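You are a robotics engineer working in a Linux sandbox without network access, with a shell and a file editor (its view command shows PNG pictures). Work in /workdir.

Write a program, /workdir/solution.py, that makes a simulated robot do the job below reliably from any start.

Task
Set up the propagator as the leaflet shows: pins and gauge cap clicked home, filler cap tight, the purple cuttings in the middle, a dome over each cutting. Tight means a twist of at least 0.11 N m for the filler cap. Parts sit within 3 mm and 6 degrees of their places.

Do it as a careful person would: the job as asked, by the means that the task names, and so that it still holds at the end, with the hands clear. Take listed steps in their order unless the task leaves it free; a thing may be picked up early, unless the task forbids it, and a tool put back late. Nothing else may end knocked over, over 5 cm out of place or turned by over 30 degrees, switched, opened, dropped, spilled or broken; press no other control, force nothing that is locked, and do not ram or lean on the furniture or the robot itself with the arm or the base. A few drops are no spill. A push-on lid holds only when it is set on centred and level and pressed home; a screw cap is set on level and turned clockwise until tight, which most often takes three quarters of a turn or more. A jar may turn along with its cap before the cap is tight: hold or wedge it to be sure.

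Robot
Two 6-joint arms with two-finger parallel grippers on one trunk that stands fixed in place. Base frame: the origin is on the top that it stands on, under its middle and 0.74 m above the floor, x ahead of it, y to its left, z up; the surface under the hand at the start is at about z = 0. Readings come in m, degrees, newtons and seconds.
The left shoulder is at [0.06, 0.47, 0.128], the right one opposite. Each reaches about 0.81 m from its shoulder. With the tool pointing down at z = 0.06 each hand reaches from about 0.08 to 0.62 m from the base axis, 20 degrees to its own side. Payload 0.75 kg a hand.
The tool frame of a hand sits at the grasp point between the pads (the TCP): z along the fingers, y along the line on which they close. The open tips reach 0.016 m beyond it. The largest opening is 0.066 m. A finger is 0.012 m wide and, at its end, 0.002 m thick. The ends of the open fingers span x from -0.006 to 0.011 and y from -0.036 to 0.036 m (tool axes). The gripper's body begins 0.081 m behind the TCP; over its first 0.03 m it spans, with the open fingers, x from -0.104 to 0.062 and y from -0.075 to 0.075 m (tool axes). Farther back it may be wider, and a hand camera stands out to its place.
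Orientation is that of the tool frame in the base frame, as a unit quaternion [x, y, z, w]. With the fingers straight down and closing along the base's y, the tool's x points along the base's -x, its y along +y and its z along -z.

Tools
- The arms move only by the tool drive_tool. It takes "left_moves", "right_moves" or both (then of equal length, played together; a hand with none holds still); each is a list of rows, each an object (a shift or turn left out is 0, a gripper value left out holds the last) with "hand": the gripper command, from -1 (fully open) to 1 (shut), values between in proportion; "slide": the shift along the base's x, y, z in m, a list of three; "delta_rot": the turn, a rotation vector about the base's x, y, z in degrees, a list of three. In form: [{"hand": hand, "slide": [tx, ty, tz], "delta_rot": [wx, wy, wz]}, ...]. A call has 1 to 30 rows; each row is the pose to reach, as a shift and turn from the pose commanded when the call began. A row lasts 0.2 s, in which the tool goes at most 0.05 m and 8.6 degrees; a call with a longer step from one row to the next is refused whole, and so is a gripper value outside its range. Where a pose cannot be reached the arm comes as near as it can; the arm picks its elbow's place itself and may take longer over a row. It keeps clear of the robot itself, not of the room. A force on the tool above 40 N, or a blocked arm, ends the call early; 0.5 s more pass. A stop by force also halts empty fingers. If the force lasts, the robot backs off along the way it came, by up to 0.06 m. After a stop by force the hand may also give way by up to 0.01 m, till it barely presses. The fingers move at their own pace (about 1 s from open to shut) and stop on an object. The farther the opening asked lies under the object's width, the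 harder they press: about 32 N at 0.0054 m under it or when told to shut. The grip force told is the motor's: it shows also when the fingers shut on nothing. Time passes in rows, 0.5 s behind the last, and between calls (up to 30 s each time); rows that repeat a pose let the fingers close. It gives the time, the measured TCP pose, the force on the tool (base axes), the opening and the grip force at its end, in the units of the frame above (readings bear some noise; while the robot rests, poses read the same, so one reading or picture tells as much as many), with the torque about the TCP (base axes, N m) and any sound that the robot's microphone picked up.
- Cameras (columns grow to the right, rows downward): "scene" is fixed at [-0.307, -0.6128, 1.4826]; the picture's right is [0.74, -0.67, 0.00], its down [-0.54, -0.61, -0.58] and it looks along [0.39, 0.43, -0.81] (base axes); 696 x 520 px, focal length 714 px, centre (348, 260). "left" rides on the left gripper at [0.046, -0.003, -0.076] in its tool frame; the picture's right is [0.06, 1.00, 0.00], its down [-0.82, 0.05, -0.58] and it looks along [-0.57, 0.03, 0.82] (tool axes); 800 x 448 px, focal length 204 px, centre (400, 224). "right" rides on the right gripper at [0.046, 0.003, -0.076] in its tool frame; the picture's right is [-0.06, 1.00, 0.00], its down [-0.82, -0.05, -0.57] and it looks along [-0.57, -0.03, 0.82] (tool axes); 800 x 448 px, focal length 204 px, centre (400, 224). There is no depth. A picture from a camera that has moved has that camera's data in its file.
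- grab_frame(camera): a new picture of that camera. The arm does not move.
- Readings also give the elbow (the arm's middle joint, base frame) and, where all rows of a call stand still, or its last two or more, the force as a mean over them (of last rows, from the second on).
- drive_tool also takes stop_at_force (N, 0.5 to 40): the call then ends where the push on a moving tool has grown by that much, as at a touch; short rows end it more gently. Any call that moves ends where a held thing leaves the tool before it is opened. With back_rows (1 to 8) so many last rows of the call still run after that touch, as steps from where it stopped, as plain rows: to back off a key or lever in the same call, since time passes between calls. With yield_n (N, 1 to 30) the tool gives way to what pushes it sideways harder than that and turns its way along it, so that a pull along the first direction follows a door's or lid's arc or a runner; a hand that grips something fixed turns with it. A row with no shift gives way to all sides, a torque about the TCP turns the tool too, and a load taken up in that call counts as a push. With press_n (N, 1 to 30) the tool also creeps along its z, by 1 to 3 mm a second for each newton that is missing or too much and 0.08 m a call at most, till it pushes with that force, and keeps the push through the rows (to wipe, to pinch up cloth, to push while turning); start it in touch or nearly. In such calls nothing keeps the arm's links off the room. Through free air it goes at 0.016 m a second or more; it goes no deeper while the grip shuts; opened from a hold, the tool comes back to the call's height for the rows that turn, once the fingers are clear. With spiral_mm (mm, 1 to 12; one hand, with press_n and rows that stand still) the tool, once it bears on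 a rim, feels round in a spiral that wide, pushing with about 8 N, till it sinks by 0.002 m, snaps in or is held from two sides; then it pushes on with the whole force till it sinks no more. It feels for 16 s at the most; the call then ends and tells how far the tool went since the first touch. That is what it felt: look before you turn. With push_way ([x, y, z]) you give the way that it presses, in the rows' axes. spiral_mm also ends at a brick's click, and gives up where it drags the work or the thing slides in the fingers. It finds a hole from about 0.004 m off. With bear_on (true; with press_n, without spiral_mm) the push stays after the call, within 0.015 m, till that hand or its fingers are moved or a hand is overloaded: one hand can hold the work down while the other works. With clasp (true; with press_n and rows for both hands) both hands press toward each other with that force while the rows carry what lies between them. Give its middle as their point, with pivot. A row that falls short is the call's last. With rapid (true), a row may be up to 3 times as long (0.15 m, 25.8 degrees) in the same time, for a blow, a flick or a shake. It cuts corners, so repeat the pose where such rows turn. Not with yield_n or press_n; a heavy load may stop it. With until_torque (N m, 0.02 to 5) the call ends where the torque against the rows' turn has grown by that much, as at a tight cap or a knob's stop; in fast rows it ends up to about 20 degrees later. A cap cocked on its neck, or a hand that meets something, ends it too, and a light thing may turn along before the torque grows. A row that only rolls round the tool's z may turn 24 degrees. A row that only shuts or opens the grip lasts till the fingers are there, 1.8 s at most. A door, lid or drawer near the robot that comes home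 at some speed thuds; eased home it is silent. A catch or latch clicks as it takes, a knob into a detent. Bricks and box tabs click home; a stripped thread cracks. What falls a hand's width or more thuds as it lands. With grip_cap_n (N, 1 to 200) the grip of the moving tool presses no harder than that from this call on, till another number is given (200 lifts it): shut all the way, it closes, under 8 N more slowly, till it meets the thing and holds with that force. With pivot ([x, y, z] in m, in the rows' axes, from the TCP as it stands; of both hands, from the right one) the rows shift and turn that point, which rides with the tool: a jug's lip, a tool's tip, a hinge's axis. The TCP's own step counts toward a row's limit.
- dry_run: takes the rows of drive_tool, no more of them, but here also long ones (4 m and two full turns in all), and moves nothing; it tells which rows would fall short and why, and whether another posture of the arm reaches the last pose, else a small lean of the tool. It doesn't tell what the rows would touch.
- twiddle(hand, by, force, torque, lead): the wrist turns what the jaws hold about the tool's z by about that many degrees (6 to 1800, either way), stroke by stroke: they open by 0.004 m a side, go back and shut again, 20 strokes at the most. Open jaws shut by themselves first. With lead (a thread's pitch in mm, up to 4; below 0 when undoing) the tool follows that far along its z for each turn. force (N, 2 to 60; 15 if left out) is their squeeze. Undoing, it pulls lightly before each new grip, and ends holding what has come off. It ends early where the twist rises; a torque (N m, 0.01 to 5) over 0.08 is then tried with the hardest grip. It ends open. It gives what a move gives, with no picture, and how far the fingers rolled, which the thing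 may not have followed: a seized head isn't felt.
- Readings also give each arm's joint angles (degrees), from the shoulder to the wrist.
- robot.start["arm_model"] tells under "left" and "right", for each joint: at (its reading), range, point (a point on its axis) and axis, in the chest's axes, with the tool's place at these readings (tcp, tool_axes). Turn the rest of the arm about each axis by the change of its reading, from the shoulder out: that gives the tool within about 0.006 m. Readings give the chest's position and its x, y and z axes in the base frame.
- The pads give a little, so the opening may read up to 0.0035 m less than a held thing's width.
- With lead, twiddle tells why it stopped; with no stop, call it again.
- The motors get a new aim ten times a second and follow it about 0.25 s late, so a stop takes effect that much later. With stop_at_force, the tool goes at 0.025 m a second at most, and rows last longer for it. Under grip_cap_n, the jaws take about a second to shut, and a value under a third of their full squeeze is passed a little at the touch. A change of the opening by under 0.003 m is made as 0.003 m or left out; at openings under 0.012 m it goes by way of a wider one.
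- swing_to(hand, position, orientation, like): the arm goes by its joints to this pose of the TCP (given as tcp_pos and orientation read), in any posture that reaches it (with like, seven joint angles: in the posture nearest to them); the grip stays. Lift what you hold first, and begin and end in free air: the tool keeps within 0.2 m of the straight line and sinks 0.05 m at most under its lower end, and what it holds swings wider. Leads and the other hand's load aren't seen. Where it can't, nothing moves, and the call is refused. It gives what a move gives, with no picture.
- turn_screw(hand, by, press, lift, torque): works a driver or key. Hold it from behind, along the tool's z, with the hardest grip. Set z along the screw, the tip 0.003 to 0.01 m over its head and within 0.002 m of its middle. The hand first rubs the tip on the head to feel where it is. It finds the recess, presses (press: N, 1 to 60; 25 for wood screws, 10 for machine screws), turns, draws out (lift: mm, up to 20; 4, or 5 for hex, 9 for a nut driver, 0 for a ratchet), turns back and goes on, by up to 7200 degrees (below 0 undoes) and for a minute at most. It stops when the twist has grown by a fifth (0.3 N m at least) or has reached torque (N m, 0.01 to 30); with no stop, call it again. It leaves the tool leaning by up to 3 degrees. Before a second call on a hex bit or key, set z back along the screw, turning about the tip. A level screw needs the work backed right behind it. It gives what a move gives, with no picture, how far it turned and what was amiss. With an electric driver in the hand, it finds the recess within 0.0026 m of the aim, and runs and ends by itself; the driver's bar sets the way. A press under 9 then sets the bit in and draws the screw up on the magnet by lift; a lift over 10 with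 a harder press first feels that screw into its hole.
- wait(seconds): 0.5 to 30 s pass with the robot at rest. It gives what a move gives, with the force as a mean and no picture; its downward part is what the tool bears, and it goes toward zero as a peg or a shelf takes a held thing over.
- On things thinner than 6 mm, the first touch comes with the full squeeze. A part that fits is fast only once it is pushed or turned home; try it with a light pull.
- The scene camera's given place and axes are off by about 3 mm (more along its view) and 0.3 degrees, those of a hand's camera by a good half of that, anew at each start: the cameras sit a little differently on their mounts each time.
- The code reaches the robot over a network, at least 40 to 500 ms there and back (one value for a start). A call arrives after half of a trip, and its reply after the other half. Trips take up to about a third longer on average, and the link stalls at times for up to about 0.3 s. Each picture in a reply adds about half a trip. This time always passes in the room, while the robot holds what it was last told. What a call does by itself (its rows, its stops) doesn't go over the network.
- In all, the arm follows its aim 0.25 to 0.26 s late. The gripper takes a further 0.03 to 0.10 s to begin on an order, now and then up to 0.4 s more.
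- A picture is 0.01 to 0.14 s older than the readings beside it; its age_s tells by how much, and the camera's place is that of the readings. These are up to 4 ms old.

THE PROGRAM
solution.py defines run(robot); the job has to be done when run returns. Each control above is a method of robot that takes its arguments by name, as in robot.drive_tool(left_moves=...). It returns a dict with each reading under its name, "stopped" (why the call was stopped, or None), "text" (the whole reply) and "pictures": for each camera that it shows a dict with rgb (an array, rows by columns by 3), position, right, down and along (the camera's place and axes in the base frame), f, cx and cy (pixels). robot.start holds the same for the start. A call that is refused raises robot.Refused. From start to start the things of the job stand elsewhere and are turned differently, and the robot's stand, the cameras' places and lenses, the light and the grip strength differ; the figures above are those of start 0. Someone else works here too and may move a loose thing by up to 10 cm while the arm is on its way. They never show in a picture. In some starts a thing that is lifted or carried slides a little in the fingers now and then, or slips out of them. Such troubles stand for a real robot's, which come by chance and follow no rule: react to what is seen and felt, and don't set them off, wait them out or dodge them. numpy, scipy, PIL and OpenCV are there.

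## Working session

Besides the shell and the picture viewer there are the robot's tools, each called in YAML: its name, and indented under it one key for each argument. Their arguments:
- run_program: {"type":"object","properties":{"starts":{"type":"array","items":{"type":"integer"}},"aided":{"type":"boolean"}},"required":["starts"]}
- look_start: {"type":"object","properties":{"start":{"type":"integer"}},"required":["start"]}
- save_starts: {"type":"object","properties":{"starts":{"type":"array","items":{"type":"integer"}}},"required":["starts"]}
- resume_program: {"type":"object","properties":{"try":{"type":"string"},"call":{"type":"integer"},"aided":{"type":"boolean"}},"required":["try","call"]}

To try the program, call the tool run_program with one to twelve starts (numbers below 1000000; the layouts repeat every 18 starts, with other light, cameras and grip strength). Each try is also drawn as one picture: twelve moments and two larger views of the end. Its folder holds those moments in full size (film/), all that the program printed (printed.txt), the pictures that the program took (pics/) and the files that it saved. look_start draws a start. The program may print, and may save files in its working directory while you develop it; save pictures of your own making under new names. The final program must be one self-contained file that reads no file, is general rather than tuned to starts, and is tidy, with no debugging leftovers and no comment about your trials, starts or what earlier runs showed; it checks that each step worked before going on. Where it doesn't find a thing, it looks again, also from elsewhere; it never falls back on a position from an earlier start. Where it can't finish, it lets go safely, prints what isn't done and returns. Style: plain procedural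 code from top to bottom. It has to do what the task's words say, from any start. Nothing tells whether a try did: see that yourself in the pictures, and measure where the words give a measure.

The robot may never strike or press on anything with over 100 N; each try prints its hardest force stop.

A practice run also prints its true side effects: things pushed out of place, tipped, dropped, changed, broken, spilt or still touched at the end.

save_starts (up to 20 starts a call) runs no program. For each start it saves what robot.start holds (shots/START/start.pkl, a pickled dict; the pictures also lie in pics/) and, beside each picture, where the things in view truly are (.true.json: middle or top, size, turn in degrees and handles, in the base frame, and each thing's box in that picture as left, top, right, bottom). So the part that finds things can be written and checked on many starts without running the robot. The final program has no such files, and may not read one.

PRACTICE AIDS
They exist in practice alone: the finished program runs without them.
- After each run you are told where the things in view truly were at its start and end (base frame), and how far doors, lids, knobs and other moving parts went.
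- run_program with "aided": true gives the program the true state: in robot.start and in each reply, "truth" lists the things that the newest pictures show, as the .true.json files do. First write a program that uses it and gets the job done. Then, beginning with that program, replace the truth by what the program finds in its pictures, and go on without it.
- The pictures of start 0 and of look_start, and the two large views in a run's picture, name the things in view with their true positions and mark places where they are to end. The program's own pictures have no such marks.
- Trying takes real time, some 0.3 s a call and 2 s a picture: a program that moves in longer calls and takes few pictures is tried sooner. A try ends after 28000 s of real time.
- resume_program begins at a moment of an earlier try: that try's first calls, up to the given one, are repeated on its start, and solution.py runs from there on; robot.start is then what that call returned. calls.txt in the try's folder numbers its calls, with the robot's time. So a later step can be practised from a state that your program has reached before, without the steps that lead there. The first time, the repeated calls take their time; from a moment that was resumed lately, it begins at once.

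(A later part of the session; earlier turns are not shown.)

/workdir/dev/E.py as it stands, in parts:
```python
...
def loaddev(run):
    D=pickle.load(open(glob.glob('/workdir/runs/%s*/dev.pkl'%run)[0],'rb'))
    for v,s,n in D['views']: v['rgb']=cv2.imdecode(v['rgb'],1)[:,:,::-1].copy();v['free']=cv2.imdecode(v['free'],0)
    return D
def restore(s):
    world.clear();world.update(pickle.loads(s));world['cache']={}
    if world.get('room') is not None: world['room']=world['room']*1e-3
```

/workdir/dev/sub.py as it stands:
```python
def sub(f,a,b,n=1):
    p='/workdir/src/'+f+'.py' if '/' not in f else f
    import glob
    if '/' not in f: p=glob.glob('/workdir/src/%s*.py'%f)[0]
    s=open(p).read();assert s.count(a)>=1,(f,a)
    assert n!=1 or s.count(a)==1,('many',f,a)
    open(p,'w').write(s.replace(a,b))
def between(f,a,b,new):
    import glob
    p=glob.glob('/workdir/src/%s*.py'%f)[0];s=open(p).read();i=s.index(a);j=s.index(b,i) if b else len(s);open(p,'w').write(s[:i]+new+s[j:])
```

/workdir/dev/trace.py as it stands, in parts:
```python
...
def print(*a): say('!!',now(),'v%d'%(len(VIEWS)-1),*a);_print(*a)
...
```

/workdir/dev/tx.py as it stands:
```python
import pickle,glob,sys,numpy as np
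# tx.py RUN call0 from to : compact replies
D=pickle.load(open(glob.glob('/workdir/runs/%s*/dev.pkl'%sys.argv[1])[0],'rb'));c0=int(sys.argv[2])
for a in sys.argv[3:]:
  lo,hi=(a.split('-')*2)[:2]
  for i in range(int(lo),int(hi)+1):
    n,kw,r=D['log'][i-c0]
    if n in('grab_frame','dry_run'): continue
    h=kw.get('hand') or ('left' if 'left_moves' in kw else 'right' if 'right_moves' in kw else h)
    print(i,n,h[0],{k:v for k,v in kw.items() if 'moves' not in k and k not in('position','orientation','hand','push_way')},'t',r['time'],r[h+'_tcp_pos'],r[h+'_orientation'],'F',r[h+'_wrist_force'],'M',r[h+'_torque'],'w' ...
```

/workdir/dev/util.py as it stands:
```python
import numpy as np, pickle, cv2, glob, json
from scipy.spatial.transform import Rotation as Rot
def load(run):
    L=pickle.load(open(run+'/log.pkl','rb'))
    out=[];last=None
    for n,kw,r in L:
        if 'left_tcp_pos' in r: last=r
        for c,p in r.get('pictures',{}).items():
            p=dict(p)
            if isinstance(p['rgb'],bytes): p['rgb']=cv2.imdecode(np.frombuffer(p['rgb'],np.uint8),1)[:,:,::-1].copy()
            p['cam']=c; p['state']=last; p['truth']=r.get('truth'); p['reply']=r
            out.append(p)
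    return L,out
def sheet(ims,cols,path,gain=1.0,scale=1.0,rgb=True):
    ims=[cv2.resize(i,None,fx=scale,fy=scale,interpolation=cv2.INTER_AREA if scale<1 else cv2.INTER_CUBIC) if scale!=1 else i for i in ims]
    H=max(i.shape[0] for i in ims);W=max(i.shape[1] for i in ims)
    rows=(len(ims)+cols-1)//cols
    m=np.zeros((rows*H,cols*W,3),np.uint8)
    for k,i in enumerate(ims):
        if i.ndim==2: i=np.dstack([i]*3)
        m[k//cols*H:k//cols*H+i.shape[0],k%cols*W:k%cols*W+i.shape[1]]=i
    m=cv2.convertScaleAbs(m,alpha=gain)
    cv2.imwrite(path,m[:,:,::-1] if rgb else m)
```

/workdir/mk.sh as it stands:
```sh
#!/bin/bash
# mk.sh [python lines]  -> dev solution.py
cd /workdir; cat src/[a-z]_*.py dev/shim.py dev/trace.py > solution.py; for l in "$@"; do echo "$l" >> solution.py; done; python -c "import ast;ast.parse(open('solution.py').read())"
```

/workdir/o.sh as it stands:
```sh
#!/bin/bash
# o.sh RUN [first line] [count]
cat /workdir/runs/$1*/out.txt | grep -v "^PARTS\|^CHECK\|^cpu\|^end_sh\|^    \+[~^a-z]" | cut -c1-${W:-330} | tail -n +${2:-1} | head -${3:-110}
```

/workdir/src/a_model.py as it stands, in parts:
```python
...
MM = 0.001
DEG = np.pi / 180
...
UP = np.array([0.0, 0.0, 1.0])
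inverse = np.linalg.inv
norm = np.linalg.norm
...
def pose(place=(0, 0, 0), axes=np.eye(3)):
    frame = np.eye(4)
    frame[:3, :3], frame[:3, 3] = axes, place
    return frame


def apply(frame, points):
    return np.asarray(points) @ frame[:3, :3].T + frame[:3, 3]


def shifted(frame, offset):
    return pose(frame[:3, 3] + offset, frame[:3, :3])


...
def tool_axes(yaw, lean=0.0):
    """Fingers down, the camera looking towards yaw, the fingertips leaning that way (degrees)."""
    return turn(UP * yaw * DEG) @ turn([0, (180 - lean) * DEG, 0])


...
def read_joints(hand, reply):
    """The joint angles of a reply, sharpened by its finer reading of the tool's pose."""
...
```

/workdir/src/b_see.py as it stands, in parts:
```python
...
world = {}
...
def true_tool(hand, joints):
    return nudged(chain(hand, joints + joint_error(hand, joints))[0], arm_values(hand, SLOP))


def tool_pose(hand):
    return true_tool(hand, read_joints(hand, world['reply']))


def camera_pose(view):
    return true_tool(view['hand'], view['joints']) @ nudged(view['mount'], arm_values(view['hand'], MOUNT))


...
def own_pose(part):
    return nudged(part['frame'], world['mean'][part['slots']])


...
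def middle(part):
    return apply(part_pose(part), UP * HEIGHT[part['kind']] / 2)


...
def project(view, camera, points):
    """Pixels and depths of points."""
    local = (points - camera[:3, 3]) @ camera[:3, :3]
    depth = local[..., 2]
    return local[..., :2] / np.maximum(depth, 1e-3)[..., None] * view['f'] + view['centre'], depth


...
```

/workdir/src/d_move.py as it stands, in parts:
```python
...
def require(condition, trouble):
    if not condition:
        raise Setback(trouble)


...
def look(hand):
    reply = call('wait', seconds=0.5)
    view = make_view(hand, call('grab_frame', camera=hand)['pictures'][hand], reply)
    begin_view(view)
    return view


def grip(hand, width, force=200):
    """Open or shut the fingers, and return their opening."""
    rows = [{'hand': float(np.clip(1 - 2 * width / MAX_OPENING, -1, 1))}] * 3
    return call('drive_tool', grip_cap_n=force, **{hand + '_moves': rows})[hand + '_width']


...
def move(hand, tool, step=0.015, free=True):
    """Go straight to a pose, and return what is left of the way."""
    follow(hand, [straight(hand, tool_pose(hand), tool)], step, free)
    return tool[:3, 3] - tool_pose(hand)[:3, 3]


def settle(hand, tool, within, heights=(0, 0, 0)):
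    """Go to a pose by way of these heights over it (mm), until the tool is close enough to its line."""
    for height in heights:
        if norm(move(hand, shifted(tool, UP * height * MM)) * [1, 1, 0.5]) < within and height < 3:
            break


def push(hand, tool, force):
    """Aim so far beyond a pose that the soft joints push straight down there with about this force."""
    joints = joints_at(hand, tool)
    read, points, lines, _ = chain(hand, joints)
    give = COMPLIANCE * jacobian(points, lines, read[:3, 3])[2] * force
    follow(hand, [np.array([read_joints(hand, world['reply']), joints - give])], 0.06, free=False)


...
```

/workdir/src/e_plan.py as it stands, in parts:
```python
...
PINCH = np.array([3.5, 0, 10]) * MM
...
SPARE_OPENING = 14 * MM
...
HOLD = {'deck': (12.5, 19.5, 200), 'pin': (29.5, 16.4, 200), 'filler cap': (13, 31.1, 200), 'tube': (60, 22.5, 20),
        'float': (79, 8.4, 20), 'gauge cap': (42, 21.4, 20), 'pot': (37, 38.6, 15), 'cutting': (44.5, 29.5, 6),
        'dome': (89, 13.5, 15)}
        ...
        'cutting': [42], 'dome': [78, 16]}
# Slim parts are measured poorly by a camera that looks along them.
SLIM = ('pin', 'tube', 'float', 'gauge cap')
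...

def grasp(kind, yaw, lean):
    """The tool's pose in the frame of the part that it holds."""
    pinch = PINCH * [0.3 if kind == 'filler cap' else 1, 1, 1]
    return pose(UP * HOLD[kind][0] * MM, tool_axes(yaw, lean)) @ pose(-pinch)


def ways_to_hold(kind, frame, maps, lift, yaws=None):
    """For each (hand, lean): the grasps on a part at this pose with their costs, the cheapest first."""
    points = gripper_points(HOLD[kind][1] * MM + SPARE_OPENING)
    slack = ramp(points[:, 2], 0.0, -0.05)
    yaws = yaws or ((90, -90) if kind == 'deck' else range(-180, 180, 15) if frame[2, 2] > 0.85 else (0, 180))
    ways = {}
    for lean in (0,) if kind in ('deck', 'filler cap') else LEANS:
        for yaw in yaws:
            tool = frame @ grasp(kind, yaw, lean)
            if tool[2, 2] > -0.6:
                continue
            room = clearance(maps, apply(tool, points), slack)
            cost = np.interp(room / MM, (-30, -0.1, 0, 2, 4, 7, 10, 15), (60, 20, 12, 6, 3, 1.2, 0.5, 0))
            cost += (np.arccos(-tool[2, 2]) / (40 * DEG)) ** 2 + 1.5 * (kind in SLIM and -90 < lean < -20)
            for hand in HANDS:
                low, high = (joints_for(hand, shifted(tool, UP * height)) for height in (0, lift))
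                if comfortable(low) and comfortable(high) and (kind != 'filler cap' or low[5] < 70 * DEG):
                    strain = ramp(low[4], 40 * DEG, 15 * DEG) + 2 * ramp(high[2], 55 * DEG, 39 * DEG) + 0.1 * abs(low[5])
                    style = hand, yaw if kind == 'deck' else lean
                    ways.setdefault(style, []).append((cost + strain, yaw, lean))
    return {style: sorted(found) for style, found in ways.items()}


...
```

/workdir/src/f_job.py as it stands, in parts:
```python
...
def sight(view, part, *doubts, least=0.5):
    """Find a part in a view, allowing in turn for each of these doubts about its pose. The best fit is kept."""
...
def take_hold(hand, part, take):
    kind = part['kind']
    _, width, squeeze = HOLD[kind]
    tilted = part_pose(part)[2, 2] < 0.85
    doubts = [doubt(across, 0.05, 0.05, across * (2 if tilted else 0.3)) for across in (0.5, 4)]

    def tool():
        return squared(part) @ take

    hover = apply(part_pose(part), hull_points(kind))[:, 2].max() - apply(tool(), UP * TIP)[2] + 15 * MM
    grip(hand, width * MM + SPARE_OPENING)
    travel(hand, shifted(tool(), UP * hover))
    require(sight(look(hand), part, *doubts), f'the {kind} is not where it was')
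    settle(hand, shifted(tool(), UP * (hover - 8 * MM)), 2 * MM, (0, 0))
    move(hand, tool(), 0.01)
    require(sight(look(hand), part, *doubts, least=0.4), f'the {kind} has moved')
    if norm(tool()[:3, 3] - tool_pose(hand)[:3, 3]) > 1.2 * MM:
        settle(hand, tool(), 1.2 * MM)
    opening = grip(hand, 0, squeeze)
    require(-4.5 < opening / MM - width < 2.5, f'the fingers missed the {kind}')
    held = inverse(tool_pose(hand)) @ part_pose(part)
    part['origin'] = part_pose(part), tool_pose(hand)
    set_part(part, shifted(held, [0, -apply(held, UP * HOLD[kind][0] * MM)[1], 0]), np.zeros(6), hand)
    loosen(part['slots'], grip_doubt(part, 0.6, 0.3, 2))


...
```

resume_program:
  try: "021_start0"
  call: 355

```text
start 0: the program ran to its end; ended at 1476 s after 491 calls; force stops 0; side effects: planter pot is still touched; picture: runs/022_start0/film.png
truly, at the start (base frame, m): propagator trough middle [0.347, 0.169, 0.03], turned -81.0 degrees; propagator deck middle [0.232, 0.192, 0.013], turned -93.0 degrees; wick pot middle [0.104, -0.061, 0.02], turned 175.0 degrees; green cutting middle [0.261, 0.43, 0.055], turned 91.0 degrees; plant dome middle [0.473, 0.252, 0.046], turned 100.0 degrees; wick pot middle [0.529, -0.087, 0.02], turned -14.0 degrees; purple cutting middle [0.093, 0.285, 0.05], turned 18.0 degrees; plant dome middle [0.473, 0.324, 0.046], turned 101.0 degrees; wick pot middle [0.389, -0.066, 0.02], turned 69.0 degrees; purple cutting middle [0.327, 0.431, 0.055], turned -109.0 degrees; plant dome middle [0.468, 0.164, 0.046], turned 0.0 degrees; wick pot middle [0.502, -0.012, 0.02], turned 94.0 degrees; green cutting middle [0.491, 0.393, 0.05], turned -45.0 degrees; plant dome middle [0.457, 0.074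, 0.046], turned -59.0 degrees; gauge tube middle [0.483, -0.184, 0.036], turned 71.0 degrees; gauge float middle [0.403, -0.132, 0.048], turned 90.0 degrees
truly, at the end (base frame, m): propagator trough middle [0.348, 0.169, 0.03], turned -81.0 degrees; propagator deck middle [0.348, 0.169, 0.065], turned -81.0 degrees; wick pot middle [0.104, -0.061, 0.02], turned 175.0 degrees; green cutting middle [0.261, 0.43, 0.055], turned 91.0 degrees; plant dome middle [0.473, 0.252, 0.046], turned 100.0 degrees; wick pot middle [0.529, -0.087, 0.02], turned -14.0 degrees; purple cutting middle [0.093, 0.285, 0.05], turned 18.0 degrees; plant dome middle [0.473, 0.324, 0.046], turned 101.0 degrees; wick pot middle [0.389, -0.066, 0.02], turned 69.0 degrees; purple cutting middle [0.327, 0.431, 0.055], turned -109.0 degrees; plant dome middle [0.468, 0.164, 0.046], turned 0.0 degrees; wick pot middle [0.502, -0.003, 0.021], turned 90.0 degrees; green cutting middle [0.491, 0.393, 0.05], turned -45.0 degrees; plant dome middle [0.457, 0.074, 0.046], turned -59.0 degrees; gauge tube middle [0.369, 0.037, 0.052], turned 166.0 degrees; gauge float middle [0.369, 0.036, 0.063], turned 65.0 degrees
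the fingers missed the pot; trying again
the fingers missed the pot; trying again
the fingers missed the pot; trying again
the fingers missed the pot; trying again
the fingers missed the pot; trying again
the fingers missed the pot; trying again
the fingers missed the pot; trying again
the fingers missed the pot; trying again
the fingers missed the pot; trying again
the fingers missed the pot; trying again
the fingers missed the pot; trying again
the fingers missed the pot; trying again
^^^^^^^^^
  File "solution.py", line 937, in require
    raise Setback(trouble)
<run_path>.Setback: the pot is not done
```

```bash
cd /workdir; W=220 ./o.sh 022 1 70
```

```text
== INSTALL ('tube', 134, -36.2)
PLAN 359 v0 tube@[ 481 -187   36] right take yaw0 tilt30 put yaw98 tilt29 
  shut 21.2 17.8
  lined 380 v4 [ 0.03  1.   56.09]
  lower 42.0 off [-0.07 -0.69 41.24]
  lower 1.5 off [-1.11 -0.04  2.85]
  MISFIT 389 v6 tube [0.17 0.11 0.05]
== INSTALL ('float', 134, -34.2)
PLAN 391 v7 float@[ 401 -135   47] right take yaw75 tilt29 put yaw53 tilt30 
  shut 7.6 22.6
  v9 held float [0.66, 0.77, 0.73, 0.73]  [-6.6 -0.5  3.2] [ 0.2 -4.9 -0.2]
  v10 held float [0.71, 0.71, 0.89, 0.88]  [ 7.2  0.8 -3.3] [-0.4  5.6  0.1]
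  v12 held float [0.61, 0.61, 0.8, 0.77]  [-2.3 -0.   1.3] [ 0.  -1.6 -0. ]
  v13 held float [0.74, 0.74, 0.93]  [ 2.9 -0.  -1.6] [-0.   2.2  0.2]
  v14 held float [0.65, 0.65, 0.86, 0.86]  [-2.  -0.1  1.2] [ 0.2 -1.3 -0. ]
  lined 431 v14 [-1.06 -0.15 75.62]
  lower 60.0 off [ 0.83  0.54 58.39]
  lower 2.0 off [1.08 1.38 2.43]
  MISFIT 440 v16 float [ 0.2  -0.2   0.65]
== INSTALL ('gauge cap', 134, 27.8)
PLAN 443 v17 gauge cap@[358 537  11] ax[-0.97 -0.25  0.01] left take yaw14 tilt0 put yaw-29 tilt0 via [0.163 0.071 0.011]
  shut 21.0 18.4
PLAN 465 v21 gauge cap@[140  84  11] ax[-0.87  0.5   0.  ] left take yaw150 tilt40 put yaw-96 tilt49 
  v21 see gauge cap [0.47, 0.8, 0.79]  [ 1.9  3.3 -1. ] [-0.3 -0.5 -0.9]
  shut 21.0 17.8
  lined 500 v27 [ 0.08 -0.14 32.73]
  lower 14.0 off [ 0.75 -1.01 17.18]
  lined 509 v29 [ 0.08  0.25 11.99]
  lower 3.0 off [1.45 0.28 7.58]
  lined 515 v31 [-0.2  -0.45 12.98]
  lower 3.0 off [ 1.27 -0.25  6.7 ]
  shut 0.0 24.4
  push 529 6 [3.9, -6.2, 16.1] [-0.19 -1.14  2.83] yaw-60 tilt15
   [530 drive_tool] heard: snap
  push 530 11 [0.7, -0.7, 15.9] [0.35 0.13 2.11] yaw-60 tilt15
  MISFIT 534 v34 gauge cap [ 0.59 -0.33  0.42]
== INSTALL ('pot', -87, -10.2)
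PLAN 537 v35 pot@[501 -16  20] right take yaw44 tilt30 put yaw45 tilt29 via [0.184 0.06  0.   ]
  shut 45.6 14.2
!! 547 v36 the fingers missed the pot; trying again
SEARCH 549 v37 pot {}
  after search ['pot@[528 -90  20]', 'pot@[103 -62  20]', 'pot@[387 -69  20]', 'pot@[501 -15  20]'] []
PLAN 564 v41 pot@[501 -15  20] right take yaw44 tilt30 put yaw45 tilt29 via [0.184 0.06  0.   ]
  shut 45.6 14.7
!! 577 v42 the fingers missed the pot; trying again
SEARCH 579 v43 pot {}
  after search ['pot@[528 -90  20]', 'pot@[103 -61  20]', 'pot@[387 -69  20]', 'pot@[503 -12  20]'] []
PLAN 594 v47 pot@[503 -12  20] right take yaw45 tilt30 put yaw45 tilt29 via [0.184 0.06  0.   ]
  shut 45.6 14.8
!! 603 v48 the fingers missed the pot; trying again
SEARCH 605 v49 pot {}
  after search ['pot@[528 -90  20]', 'pot@[103 -61  20]', 'pot@[387 -69  20]', 'pot@[503 -12  20]'] []
PLAN 620 v53 pot@[503 -12  20] right take yaw44 tilt30 put yaw45 tilt29 via [0.184 0.06  0.   ]
  shut 45.6 13.9
!! 629 v54 the fingers missed the pot; trying again
SEARCH 631 v55 pot {}
  after search ['pot@[528 -90  20]', 'pot@[103 -61  20]', 'pot@[387 -69  20]', 'pot@[502 -11  20]'] []
PLAN 646 v59 pot@[502 -11  20] right take yaw44 tilt30 put yaw45 tilt29 via [0.184 0.06  0.   ]
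  shut 45.6 14.4
!! 658 v60 the fingers missed the pot; trying again
SEARCH 660 v61 pot {}
  after search ['pot@[528 -90  20]', 'pot@[103 -61  20]', 'pot@[387 -69  20]', 'pot@[500  -9  20]'] []
PLAN 675 v65 pot@[500  -9  20] right take yaw44 tilt30 put yaw45 tilt29 via [0.184 0.06  0.   ]
  shut 45.6 13.3
!! 687 v66 the fingers missed the pot; trying again
SEARCH 689 v67 pot {}
  after search ['pot@[528 -90  20]', 'pot@[103 -61  20]', 'pot@[387 -69  20]', 'pot@[501  -9  20]'] []
PLAN 704 v71 pot@[501  -9  20] right take yaw45 tilt30 put yaw45 tilt29 via [0.184 0.06  0.   ]
  shut 42.0 14.7
!! 714 v72 the fingers missed the pot; trying again
```

```bash
cd /workdir/dev && export OPENBLAS_NUM_THREADS=1 && python show.py 022 3 420 35:pot:90 36:pot:90 37:pot:60 38:pot:60 39:pot:60 42:pot:90 && python tx.py 022 355 540-549
```

```text
Traceback (most recent call last):
  File "/workdir/dev/tx.py", line 9, in <module>
    h=kw.get('hand') or ('left' if 'left_moves' in kw else 'right' if 'right_moves' in kw else h)
                                                                                               ^
NameError: name 'h' is not defined. Did you mean: 'hi'?
```

View /workdir/v/a.png

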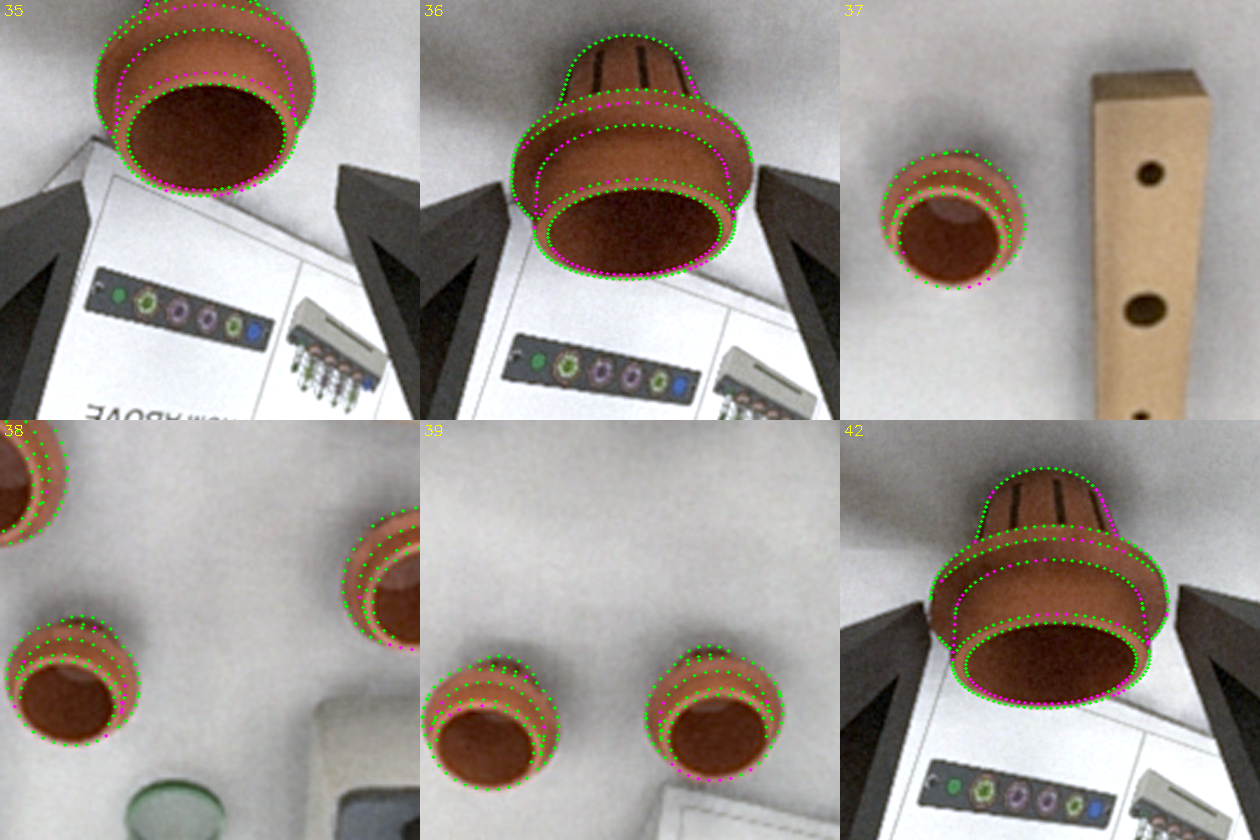

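```bash
cd /workdir/dev && export OPENBLAS_NUM_THREADS=1 && cat tx.py && cat > t14.py <<'E'
from E import *
D=loaddev('022')
for n in (36,42,48,54,60,66,72):
    v,s,c=D['views'][n];restore(s)
    T=true_tool(v['hand'],v['joints']);p=min([p for p in world['parts'] if p['kind']=='pot'],key=lambda p:norm(middle(p)-T[:3,3]))
    k=c-355
    while not (D['log'][k][0]=='drive_tool' and 'grip_cap_n' in D['log'][k][1]): k+=1
    r=D['log'][k][2];T2=true_tool('right',read_joints('right',r))
    print(n,c,k+355,'look',apply(inverse(own_pose(p))@T,np.array([[8,0,15.6],[3.5,0,10]])*MM).ravel()*1e3,'shut',apply(inverse(own_pose(p))@T2,np.array([[8,0,15.6]])*MM).ravel()*1e3,r['right_width'],own_pose(p)[2,3]*1e3)
E
python t14.py
```

```text
import pickle,glob,sys,numpy as np
# tx.py RUN call0 from to : compact replies
D=pickle.load(open(glob.glob('/workdir/runs/%s*/dev.pkl'%sys.argv[1])[0],'rb'));c0=int(sys.argv[2])
for a in sys.argv[3:]:
  lo,hi=(a.split('-')*2)[:2]
  for i in range(int(lo),int(hi)+1):
    n,kw,r=D['log'][i-c0]
    if n in('grab_frame','dry_run'): continue
    h=kw.get('hand') or ('left' if 'left_moves' in kw else 'right' if 'right_moves' in kw else h)
    print(i,n,h[0],{k:v for k,v in kw.items() if 'moves' not in k and k not in('position','orientation','hand','push_way')},'t',r['time'],r[h+'_tcp_pos'],r[h+'_orientation'],'F',r[h+'_wrist_force'],'M',r[h+'_torque'],'w',r[h+'_width'],[ (k,v) for k,v in r.items() if not k.startswith(('left','right','chest','time','text')) and v])
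36 545 547 look [-1.   -1.75 26.87 -0.21 -0.97 33.97] shut [-0.97 -0.15 30.08] 0.0456 0.054934555674320255
42 573 577 look [-2.87 -2.52 25.41 -2.09 -1.74 32.51] shut [-0.52 -0.47 28.89] 0.0456 0.04474366474219406
48 602 603 look [-1.12 -1.04 28.87 -0.34 -0.24 35.96] shut [-1.37 -0.82 28.29] 0.0456 0.03655986573587675
54 628 629 look [-0.91 -0.32 30.02 -0.13  0.46 37.12] shut [-1.5   0.62 28.66] 0.0456 0.039486372146278224
60 654 658 look [-0.79 -1.69 26.85  0.01 -0.88 33.95] shut [-1.77 -1.91 30.27] 0.0456 0.034624719401164086
66 683 687 look [-0.7  -1.56 27.3   0.1  -0.77 34.4 ] shut [-0.95 -1.43 28.76] 0.0456 0.020751573245322383
72 712 714 look [-0.08 -0.94 28.27  0.66 -0.17 35.38] shut [-0.66 -0.8  30.74] 0.042 0.026588500480338714
```

```bash
cd /workdir/dev && sed -i "s/^for a in sys.argv\[3:\]:/h='right'\nfor a in sys.argv[3:]:/" tx.py && python - <<'E'
from sub import *
between('e_','def grasp(kind','def ways_to_hold','''def grasp(kind, yaw, lean):
    """The tool's pose in the frame of the part that it holds. On a short collar, a leaning hand grips higher and
    nearer to the low corner of its fingertips."""
    slant = np.sin(lean * DEG) * (kind in COLLARED)
    pinch = PINCH * [0.3 if kind == 'filler cap' else 1, 1, 1] + [3 * MM * slant, 0, 0]
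    return pose(UP * (HOLD[kind][0] * MM + 3 * MM * min(abs(slant), 0.5)), tool_axes(yaw, lean)) @ pose(-pinch)


''')
sub('e_',"# Slim parts are","COLLARED = ('pot', 'cutting', 'dome')\n# Slim parts are")
sub('e_',"'pot': (37, 38.6, 15)","'pot': (38, 38.6, 15)")
between('d_','def settle(','def push(','''def settle(hand, tool, within, heights=(0, 0, 0), upright=0.5):
    """Go to a pose by way of these heights over it (mm), until the tool is close enough; height counts by a share."""
    for height in heights:
        if norm(move(hand, shifted(tool, UP * height * MM)) * [1, 1, upright]) < within and height < 3:
            break


''')
sub('f_','''    move(hand, tool(), 0.01)
    require(sight(look(hand), part, *doubts, least=0.4), f'the {kind} has moved')
    if norm(tool()[:3, 3] - tool_pose(hand)[:3, 3]) > 1.2 * MM:
        settle(hand, tool(), 1.2 * MM)
    opening = grip(hand, 0, squeeze)
    require(-4.5 < opening / MM - width < 2.5, f'the fingers missed the {kind}')
''','''    move(hand, shifted(tool(), UP * 2.5 * MM), 0.01)
    require(sight(look(hand), part, *doubts, least=0.4), f'the {kind} has moved')
    for higher in (0, 2 * MM):
        grip(hand, width * MM + SPARE_OPENING)
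        settle(hand, shifted(tool(), UP * higher), 1.3 * MM, [0] * 6, upright=1)
        excess = grip(hand, 0, squeeze) / MM - width
        if excess < 2:
            break
    require(-4.5 < excess < 2, f'the fingers missed the {kind}')
''')
E
cd .. && grep CHECK runs/022*/out.txt; ./mk.sh "RESUME=('022_start0',534)" 'STOP=12'
```

```text
CHECKPOINT ('tube', 134, -36.2) 356
CHECKPOINT ('float', 134, -34.2) 389
CHECKPOINT ('gauge cap', 134, 27.8) 440
CHECKPOINT ('pot', -87, -10.2) 534
CHECKPOINT end 846
```

resume_program:
  try: "022_start0"
  call: 534

```text
start 0: the program ran to its end; ended at 1423 s after 301 calls; force stops 0; side effects: none; picture: runs/023_start0/film.png
truly, at the start (base frame, m): propagator trough middle [0.347, 0.169, 0.03], turned -81.0 degrees; propagator deck middle [0.232, 0.192, 0.013], turned -93.0 degrees; wick pot middle [0.104, -0.061, 0.02], turned 175.0 degrees; green cutting middle [0.261, 0.43, 0.055], turned 91.0 degrees; plant dome middle [0.473, 0.252, 0.046], turned 100.0 degrees; wick pot middle [0.529, -0.087, 0.02], turned -14.0 degrees; purple cutting middle [0.093, 0.285, 0.05], turned 18.0 degrees; plant dome middle [0.473, 0.324, 0.046], turned 101.0 degrees; wick pot middle [0.389, -0.066, 0.02], turned 69.0 degrees; purple cutting middle [0.327, 0.431, 0.055], turned -109.0 degrees; plant dome middle [0.468, 0.164, 0.046], turned 0.0 degrees; wick pot middle [0.502, -0.012, 0.02], turned 94.0 degrees; green cutting middle [0.491, 0.393, 0.05], turned -45.0 degrees; plant dome middle [0.457, 0.074, 0.046], turned -59.0 degrees; gauge tube middle [0.483, -0.184, 0.036], turned 71.0 degrees; gauge float middle [0.403, -0.132, 0.048], turned 90.0 degrees
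truly, at the end (base frame, m): propagator trough middle [0.348, 0.169, 0.03], turned -81.0 degrees; propagator deck middle [0.348, 0.169, 0.065], turned -81.0 degrees; wick pot middle [0.361, 0.083, 0.062], turned -176.0 degrees; green cutting middle [0.333, 0.255, 0.096], turned 56.0 degrees; plant dome middle [0.473, 0.252, 0.046], turned 100.0 degrees; wick pot middle [0.353, 0.14, 0.062], turned 41.0 degrees; purple cutting middle [0.093, 0.285, 0.05], turned 18.0 degrees; plant dome middle [0.473, 0.324, 0.046], turned 101.0 degrees; wick pot middle [0.343, 0.198, 0.062], turned 112.0 degrees; purple cutting middle [0.327, 0.431, 0.055], turned -110.0 degrees; plant dome middle [0.468, 0.164, 0.046], turned 0.0 degrees; wick pot middle [0.333, 0.255, 0.062], turned -77.0 degrees; green cutting middle [0.491, 0.393, 0.05], turned -45.0 degrees; plant dome middle [0.457, 0.074, 0.046], turned -59.0 degrees; gauge tube middle [0.369, 0.037, 0.052], turned 166.0 degrees; gauge float middle [0.369, 0.036, 0.063], turned 65.0 degrees
the fingers missed the cutting; trying again
the fingers missed the cutting; trying again
the cutting is not where it was; trying again
```

```bash
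cd /workdir && W=220 ./o.sh 023 1 70
```

```text
== INSTALL ('pot', -87, -10.2)
PLAN 537 v0 pot@[501 -16  20] left take yaw120 tilt30 put yaw-51 tilt29 
  shut 38.2 15.0
  lined 563 v4 [-0.61  0.45 31.72]
  lower 1.0 off [0.98 0.01 3.25]
  MISFIT 571 v6 pot [0.65 1.08 0.31]
== INSTALL ('pot', -29, -10.2)
PLAN 574 v7 pot@[387 -69  20] right take yaw59 tilt0 put yaw75 tilt0 via [ 0.192 -0.028  0.   ]
  shut 37.8 13.9
PLAN 600 v11 pot@[192 -28  20] left take yaw-75 tilt0 put yaw-51 tilt0 
  v11 see pot [0.85, 0.85]  [ 0.1 -1.3 -0.8] [-0.2 -0.4 -0. ]
  shut 37.8 14.7
  v13 held pot [0.89, 0.9]  [-0.7  0.1  1.4] [-0.  -0.1  0. ]
  lined 624 v15 [-0.07 -0.17 31.64]
  lower 1.0 off [-1.13 -0.53  1.01]
  MISFIT 632 v17 pot [0.75 0.69 0.11]
== INSTALL ('pot', 29, -10.2)
PLAN 635 v18 pot@[528 -90  20] right take yaw44 tilt15 put yaw75 tilt15 via [ 0.192 -0.028  0.   ]
  shut 38.4 14.2
PLAN 659 v22 pot@[192 -28  20] left take yaw-75 tilt0 put yaw-51 tilt0 
  shut 38.4 14.7
  v24 held pot [0.88, 0.88]  [-0.9  0.   1.3] [-0.  0. -0.]
  lined 685 v26 [ 0.31  0.32 32.66]
  lower 1.0 off [0.18 0.6  0.23]
  MISFIT 693 v28 pot [0.27 0.67 0.67]
== INSTALL ('pot', 87, -10.2)
PLAN 695 v29 pot@[103 -62  20] left take yaw-90 tilt0 put yaw-81 tilt0 
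  shut 38.2 14.7
  lined 717 v33 [-0.14 -0.45 32.06]
  lower 1.0 off [ 0.45 -0.36  0.61]
  MISFIT 725 v35 pot [0.33 0.95 0.45]
== INSTALL ('cutting', -87, -8.2, 'green')
PLAN 727 v36 cutting@[263 429  54] left take yaw-14 tilt0 put yaw-51 tilt0 
  v37 see cutting [0.44, 0.47, 0.44]  [-0.2  0.4  0. ] [0.1 0.1 0. ]
  shut 24.8 4.0
!! 738 v37 the fingers missed the cutting; trying again
SEARCH 740 v38 cutting {}
  after search ['cutting@[493 390  49]', 'cutting@[ 94 285  48]', 'cutting@[329 429  53]', 'cutting@[263 429  57]'] []
PLAN 755 v42 cutting@[263 429  57] left take yaw-15 tilt1 put yaw-51 tilt0 
  v43 see cutting [0.47, 0.47, 0.46]  [ 0.4  0.1 -0.3] [-0.1 -0.  -0. ]
  shut 24.6 4.9
!! 766 v43 the fingers missed the cutting; trying again
SEARCH 768 v44 cutting {}
  after search ['cutting@[493 390  49]', 'cutting@[ 94 285  48]', 'cutting@[329 429  53]', 'cutting@[263 429  56]'] []
PLAN 783 v48 cutting@[263 429  56] left take yaw-14 tilt1 put yaw-51 tilt0 
  v48 see cutting [0.31, 0.32, 0.32] FAIL [0. 0. 0.] [0. 0. 0.]
!! 787 v48 the cutting is not where it was; trying again
SEARCH 789 v49 cutting {}
  after search ['cutting@[493 390  49]', 'cutting@[ 94 285  48]', 'cutting@[329 429  53]', 'cutting@[263 429  57]'] []
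PLAN 804 v53 cutting@[263 429  57] left take yaw-15 tilt1 put yaw-51 tilt0 
  v53 see cutting [0.51, 0.49, 0.43]  [-0.3  0.1 -0.1] [-0.1 -0.  -0. ]
  v54 see cutting [0.3, 0.5, 0.47]  [ 1.3  0.9 -0.4] [ 0.3 -0.3 -0. ]
  shut 25.2 3.3
  v55 held cutting [0.24, 0.47, 0.25, -1]  [-4.6  0.4 -0.3] [-0.3 -4.3  0. ]
  v56 held cutting [0.42, 0.42, 0.49, 0.67]  [-5.4  0.7 33.4] [-0.3 -1.3 -0. ]
  lined 826 v57 [ 1.28  0.76 44.84]
  lower 3.0 off [0.35 0.4  2.12]
  v59 see cutting [0.59, -1, -1, -1]  [-0.2  0.  -0. ] [-0.1 -0.3 -0. ]
  MISFIT 834 v59 cutting [0.39 0.   0.3 ]
```

```bash
cd /workdir/dev && export OPENBLAS_NUM_THREADS=1 && python show.py 023 4 330 36:cutting:130 37:cutting:130 48:cutting:130 53:cutting:130 54:cutting:130 55:cutting:130 56:cutting:130 57:cutting:130 58:cutting:130 59:cutting:130 38:cutting:60:f40 39:cutting:60:f40 && python tx.py 023 534 736-739 813-818
```

```text
736 drive_tool l {'grip_cap_n': 200} t 1223.2 [0.2642, 0.4293, 0.0616] [0.134, 0.991, 0.004, -0.003] F [0.4, 0.4, 5.4] M [0.11, 0.31, -0.01] w 0.043 []
737 drive_tool l {} t 1224.4 [0.2645, 0.4306, 0.0584] [0.131, 0.991, 0.006, -0.007] F [0.8, -1.5, 6.9] M [0.03, 0.41, 0.02] w 0.043 []
738 drive_tool l {'grip_cap_n': 6} t 1227.3 [0.2641, 0.4313, 0.0577] [0.131, 0.991, 0.006, -0.008] F [1.3, -0.1, 8.0] M [0.1, 0.32, -0.04] w 0.0248 []
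739 drive_tool l {'grip_cap_n': 200} t 1229.8 [0.264, 0.4314, 0.0576] [0.13, 0.992, 0.007, -0.008] F [0.7, 0.7, 2.7] M [0.01, 0.16, 0.02] w 0.0328 []
813 drive_tool l {'grip_cap_n': 200} t 1384.9 [0.2646, 0.4308, 0.064] [0.131, 0.991, -0.011, -0.005] F [0.1, -0.9, 5.8] M [0.12, 0.33, -0.06] w 0.043 []
814 drive_tool l {} t 1386.2 [0.2668, 0.4315, 0.0611] [0.131, 0.991, -0.008, -0.002] F [0.9, 0.7, 6.8] M [0.06, 0.39, 0.03] w 0.043 []
815 drive_tool l {} t 1387.3 [0.2659, 0.432, 0.0599] [0.132, 0.991, -0.007, -0.003] F [6.5, -0.1, 0.7] M [-0.05, 0.19, -0.02] w 0.043 []
816 drive_tool l {'grip_cap_n': 6} t 1390.2 [0.2657, 0.4317, 0.0595] [0.132, 0.991, -0.005, -0.002] F [4.4, -0.3, 3.9] M [-0.04, 0.15, 0.04] w 0.0252 []
817 drive_tool l {} t 1392.6 [0.2637, 0.4329, 0.0962] [0.133, 0.991, -0.005, -0.006] F [1.2, -1.6, -9.8] M [-0.11, -0.33, 0.07] w 0.025 []
818 wait l {'seconds': 0.5} t 1393.9 [0.2641, 0.4329, 0.0966] [0.133, 0.991, -0.005, -0.005] F [1.6, 0.0, -7.7] M [-0.07, -0.24, 0.04] w 0.025 []
```

View /workdir/v/a.png

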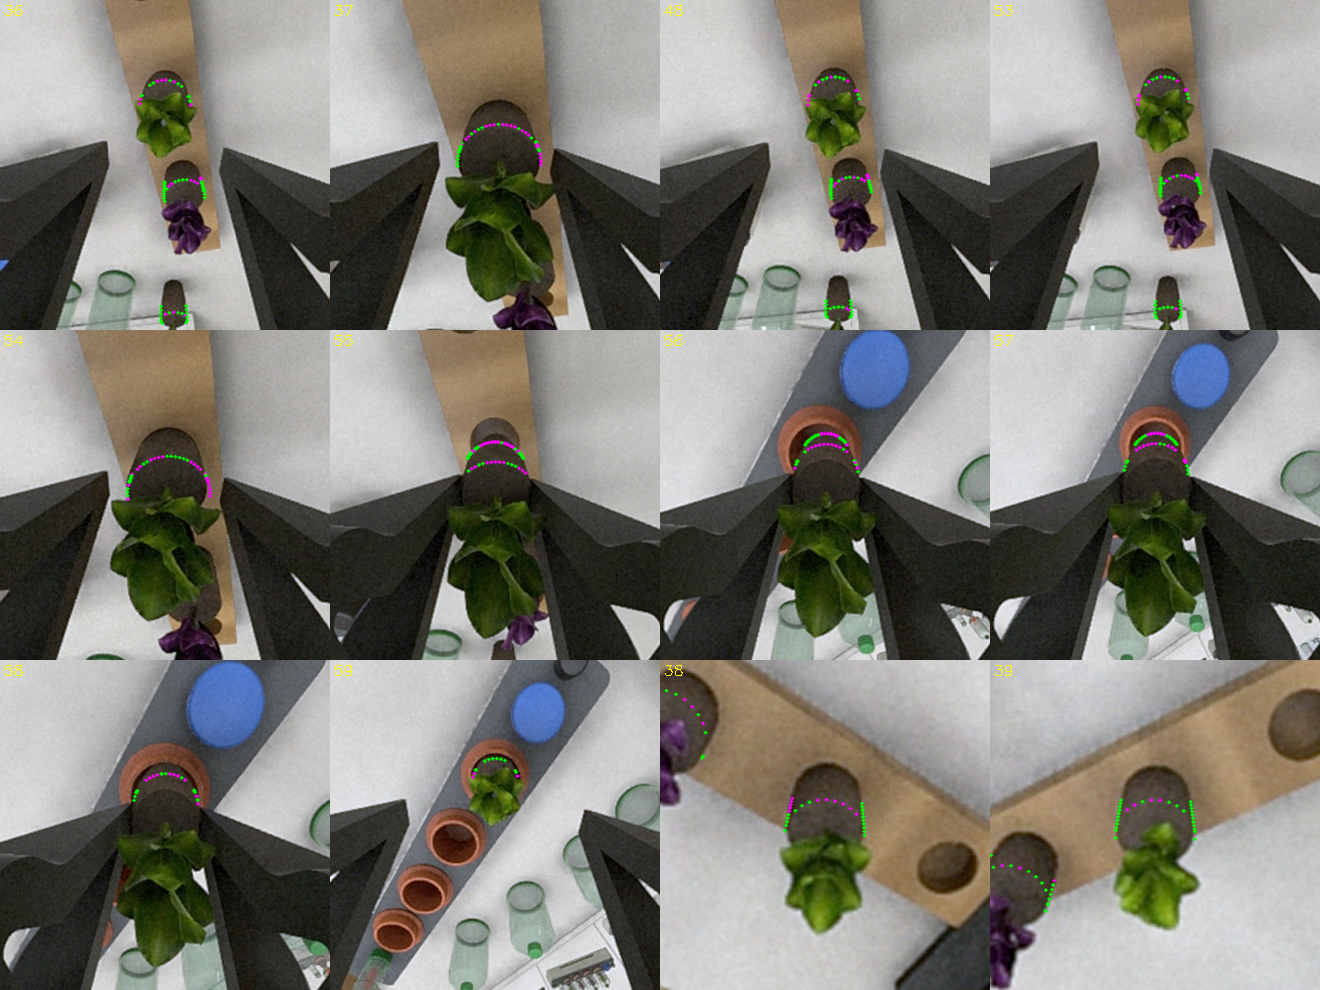

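```bash
cd /workdir/dev && export OPENBLAS_NUM_THREADS=1 && cat > t15.py <<'E'
from E import *
D=loaddev('023');ims=[]
for n in (37,54,55,56,57,58):
    v,s,c=D['views'][n];restore(s)
    T=true_tool(v['hand'],v['joints']);u=project(v,camera_pose(v),apply(T,[PINCH+[0,0,.005]]))[0][0];r=62;size=420;S=size/2/r
    M=np.array([[S,0,size/2-S*u[0]],[0,S,size/2-S*u[1]]]);im=cv2.warpAffine(v['rgb'],M,(size,size),flags=cv2.INTER_CUBIC)
    ims.append((255*np.clip(im/v['white']*1.8,0,1)**.7).astype(np.uint8))
sheet(ims,3,'/workdir/v/a.png')
E
python t15.py; python - <<'E'
import json,glob
for s in (0,8):
  for f in sorted(glob.glob('/workdir/shots/%d/pics/*scene*.true.json'%s)+glob.glob('/workdir/shots/%d/*scene*.true.json'%s))[:1]:
    t=json.load(open(f));t=t if isinstance(t,list) else t.get('things',t)
    for x in t:
        if 'cutting' in x['name'] or 'dome' in x['name'] or 'pot' in x['name']: print(x)
E
```

```text
{'name': 'wick pot', 'centre': [0.104, -0.061, 0.02], 'size': [0.049, 0.049, 0.04], 'yaw': 175.0, 'tilt': 0, 'foot_top_z': [0.0, 0.04], 'box': [310, 385, 332, 406]}
{'name': 'green cutting', 'centre': [0.261, 0.43, 0.055], 'size': [0.031, 0.031, 0.099], 'yaw': 91.0, 'tilt': 0, 'foot_top_z': [0.005, 0.104], 'box': [235, 208, 249, 235]}
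{'name': 'plant dome', 'centre': [0.473, 0.252, 0.046], 'size': [0.048, 0.048, 0.092], 'yaw': 100.0, 'tilt': 0, 'foot_top_z': [0.0, 0.092], 'box': [341, 207, 359, 239]}
{'name': 'wick pot', 'centre': [0.529, -0.087, 0.02], 'size': [0.049, 0.049, 0.04], 'yaw': -14.0, 'tilt': 0, 'foot_top_z': [0.0, 0.04], 'box': [451, 284, 471, 305]}
{'name': 'purple cutting', 'centre': [0.093, 0.285, 0.05], 'size': [0.031, 0.031, 0.099], 'yaw': 18.0, 'tilt': 0, 'foot_top_z': [0.0, 0.099], 'box': [215, 280, 231, 310]}
{'name': 'plant dome', 'centre': [0.473, 0.324, 0.046], 'size': [0.048, 0.048, 0.092], 'yaw': 101.0, 'tilt': 0, 'foot_top_z': [0.0, 0.092], 'box': [322, 192, 341, 223]}
{'name': 'wick pot', 'centre': [0.389, -0.066, 0.02], 'size': [0.049, 0.049, 0.04], 'yaw': 69.0, 'tilt': 0, 'foot_top_z': [0.0, 0.04], 'box': [416, 313, 424, 330]}
{'name': 'purple cutting', 'centre': [0.327, 0.431, 0.055], 'size': [0.031, 0.031, 0.099], 'yaw': -109.0, 'tilt': 0, 'foot_top_z': [0.005, 0.104], 'box': [255, 195, 269, 221]}
{'name': 'plant dome', 'centre': [0.468, 0.164, 0.046], 'size': [0.048, 0.048, 0.092], 'yaw': 0.0, 'tilt': 0, 'foot_top_z': [0.0, 0.092]}
{'name': 'wick pot', 'centre': [0.502, -0.012, 0.02], 'size': [0.049, 0.049, 0.04], 'yaw': 94.0, 'tilt': 0, 'foot_top_z': [0.0, 0.04], 'box': [421, 272, 441, 292]}
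{'name': 'green cutting', 'centre': [0.491, 0.393, 0.05], 'size': [0.031, 0.031, 0.099], 'yaw': -45.0, 'tilt': 0, 'foot_top_z': [0.0, 0.099], 'box': [314, 172, 326, 201]}
{'name': 'plant dome', 'centre': [0.457, 0.074, 0.046], 'size': [0.048, 0.048, 0.092], 'yaw': -59.0, 'tilt': 0, 'foot_top_z': [0.0, 0.092]}
{'name': 'wick pot', 'centre': [0.082, 0.069, 0.02], 'size': [0.049, 0.049, 0.04], 'yaw': 39.0, 'tilt': 0, 'foot_top_z': [0.0, 0.04], 'box': [181, 303, 211, 332]}
{'name': 'green cutting', 'centre': [0.254, 0.36, 0.055], 'size': [0.031, 0.031, 0.099], 'yaw': 90.0, 'tilt': 0, 'foot_top_z': [0.005, 0.104], 'box': [171, 158, 192, 197]}
{'name': 'plant dome', 'centre': [0.473, 0.396, 0.046], 'size': [0.048, 0.048, 0.092], 'yaw': 85.0, 'tilt': 0, 'foot_top_z': [0.0, 0.092], 'box': [245, 112, 269, 153]}
{'name': 'wick pot', 'centre': [0.063, -0.203, 0.02], 'size': [0.049, 0.049, 0.04], 'yaw': 32.0, 'tilt': 0, 'foot_top_z': [0.0, 0.04], 'box': [274, 413, 307, 446]}
{'name': 'purple cutting', 'centre': [0.026, 0.318, 0.05], 'size': [0.031, 0.031, 0.099], 'yaw': 174.0, 'tilt': 0, 'foot_top_z': [0.0, 0.099], 'box': [77, 226, 105, 270]}
{'name': 'plant dome', 'centre': [0.402, 0.262, 0.046], 'size': [0.048, 0.048, 0.092], 'yaw': -27.0, 'tilt': 0, 'foot_top_z': [0.0, 0.092], 'box': [257, 153, 282, 196]}
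{'name': 'wick pot', 'centre': [0.135, -0.105, 0.02], 'size': [0.049, 0.049, 0.04], 'yaw': -23.0, 'tilt': 0, 'foot_top_z': [0.0, 0.04], 'box': [270, 346, 300, 377]}
{'name': 'purple cutting', 'centre': [0.262, 0.444, 0.015], 'size': [0.031, 0.031, 0.099], 'yaw': 95.0, 'tilt': 90, 'foot_top_z': [-0.007, 0.037], 'box': [145, 159, 185, 189]}
{'name': 'plant dome', 'centre': [0.426, 0.154, 0.046], 'size': [0.048, 0.048, 0.092], 'yaw': -55.0, 'tilt': 0, 'foot_top_z': [0.0, 0.092], 'box': [300, 172, 325, 216]}
{'name': 'wick pot', 'centre': [0.43, -0.044, 0.02], 'size': [0.049, 0.049, 0.04], 'yaw': -176.0, 'tilt': 0, 'foot_top_z': [0.0, 0.04], 'box': [371, 237, 397, 264]}
{'name': 'green cutting', 'centre': [0.386, 0.361, 0.055], 'size': [0.031, 0.031, 0.099], 'yaw': -30.0, 'tilt': 0, 'foot_top_z': [0.005, 0.104], 'box': [225, 130, 242, 168]}
{'name': 'plant dome', 'centre': [0.433, 0.067, 0.046], 'size': [0.048, 0.048, 0.092], 'yaw': 14.0, 'tilt': 0, 'foot_top_z': [0.0, 0.092], 'box': [332, 192, 356, 237]}
```

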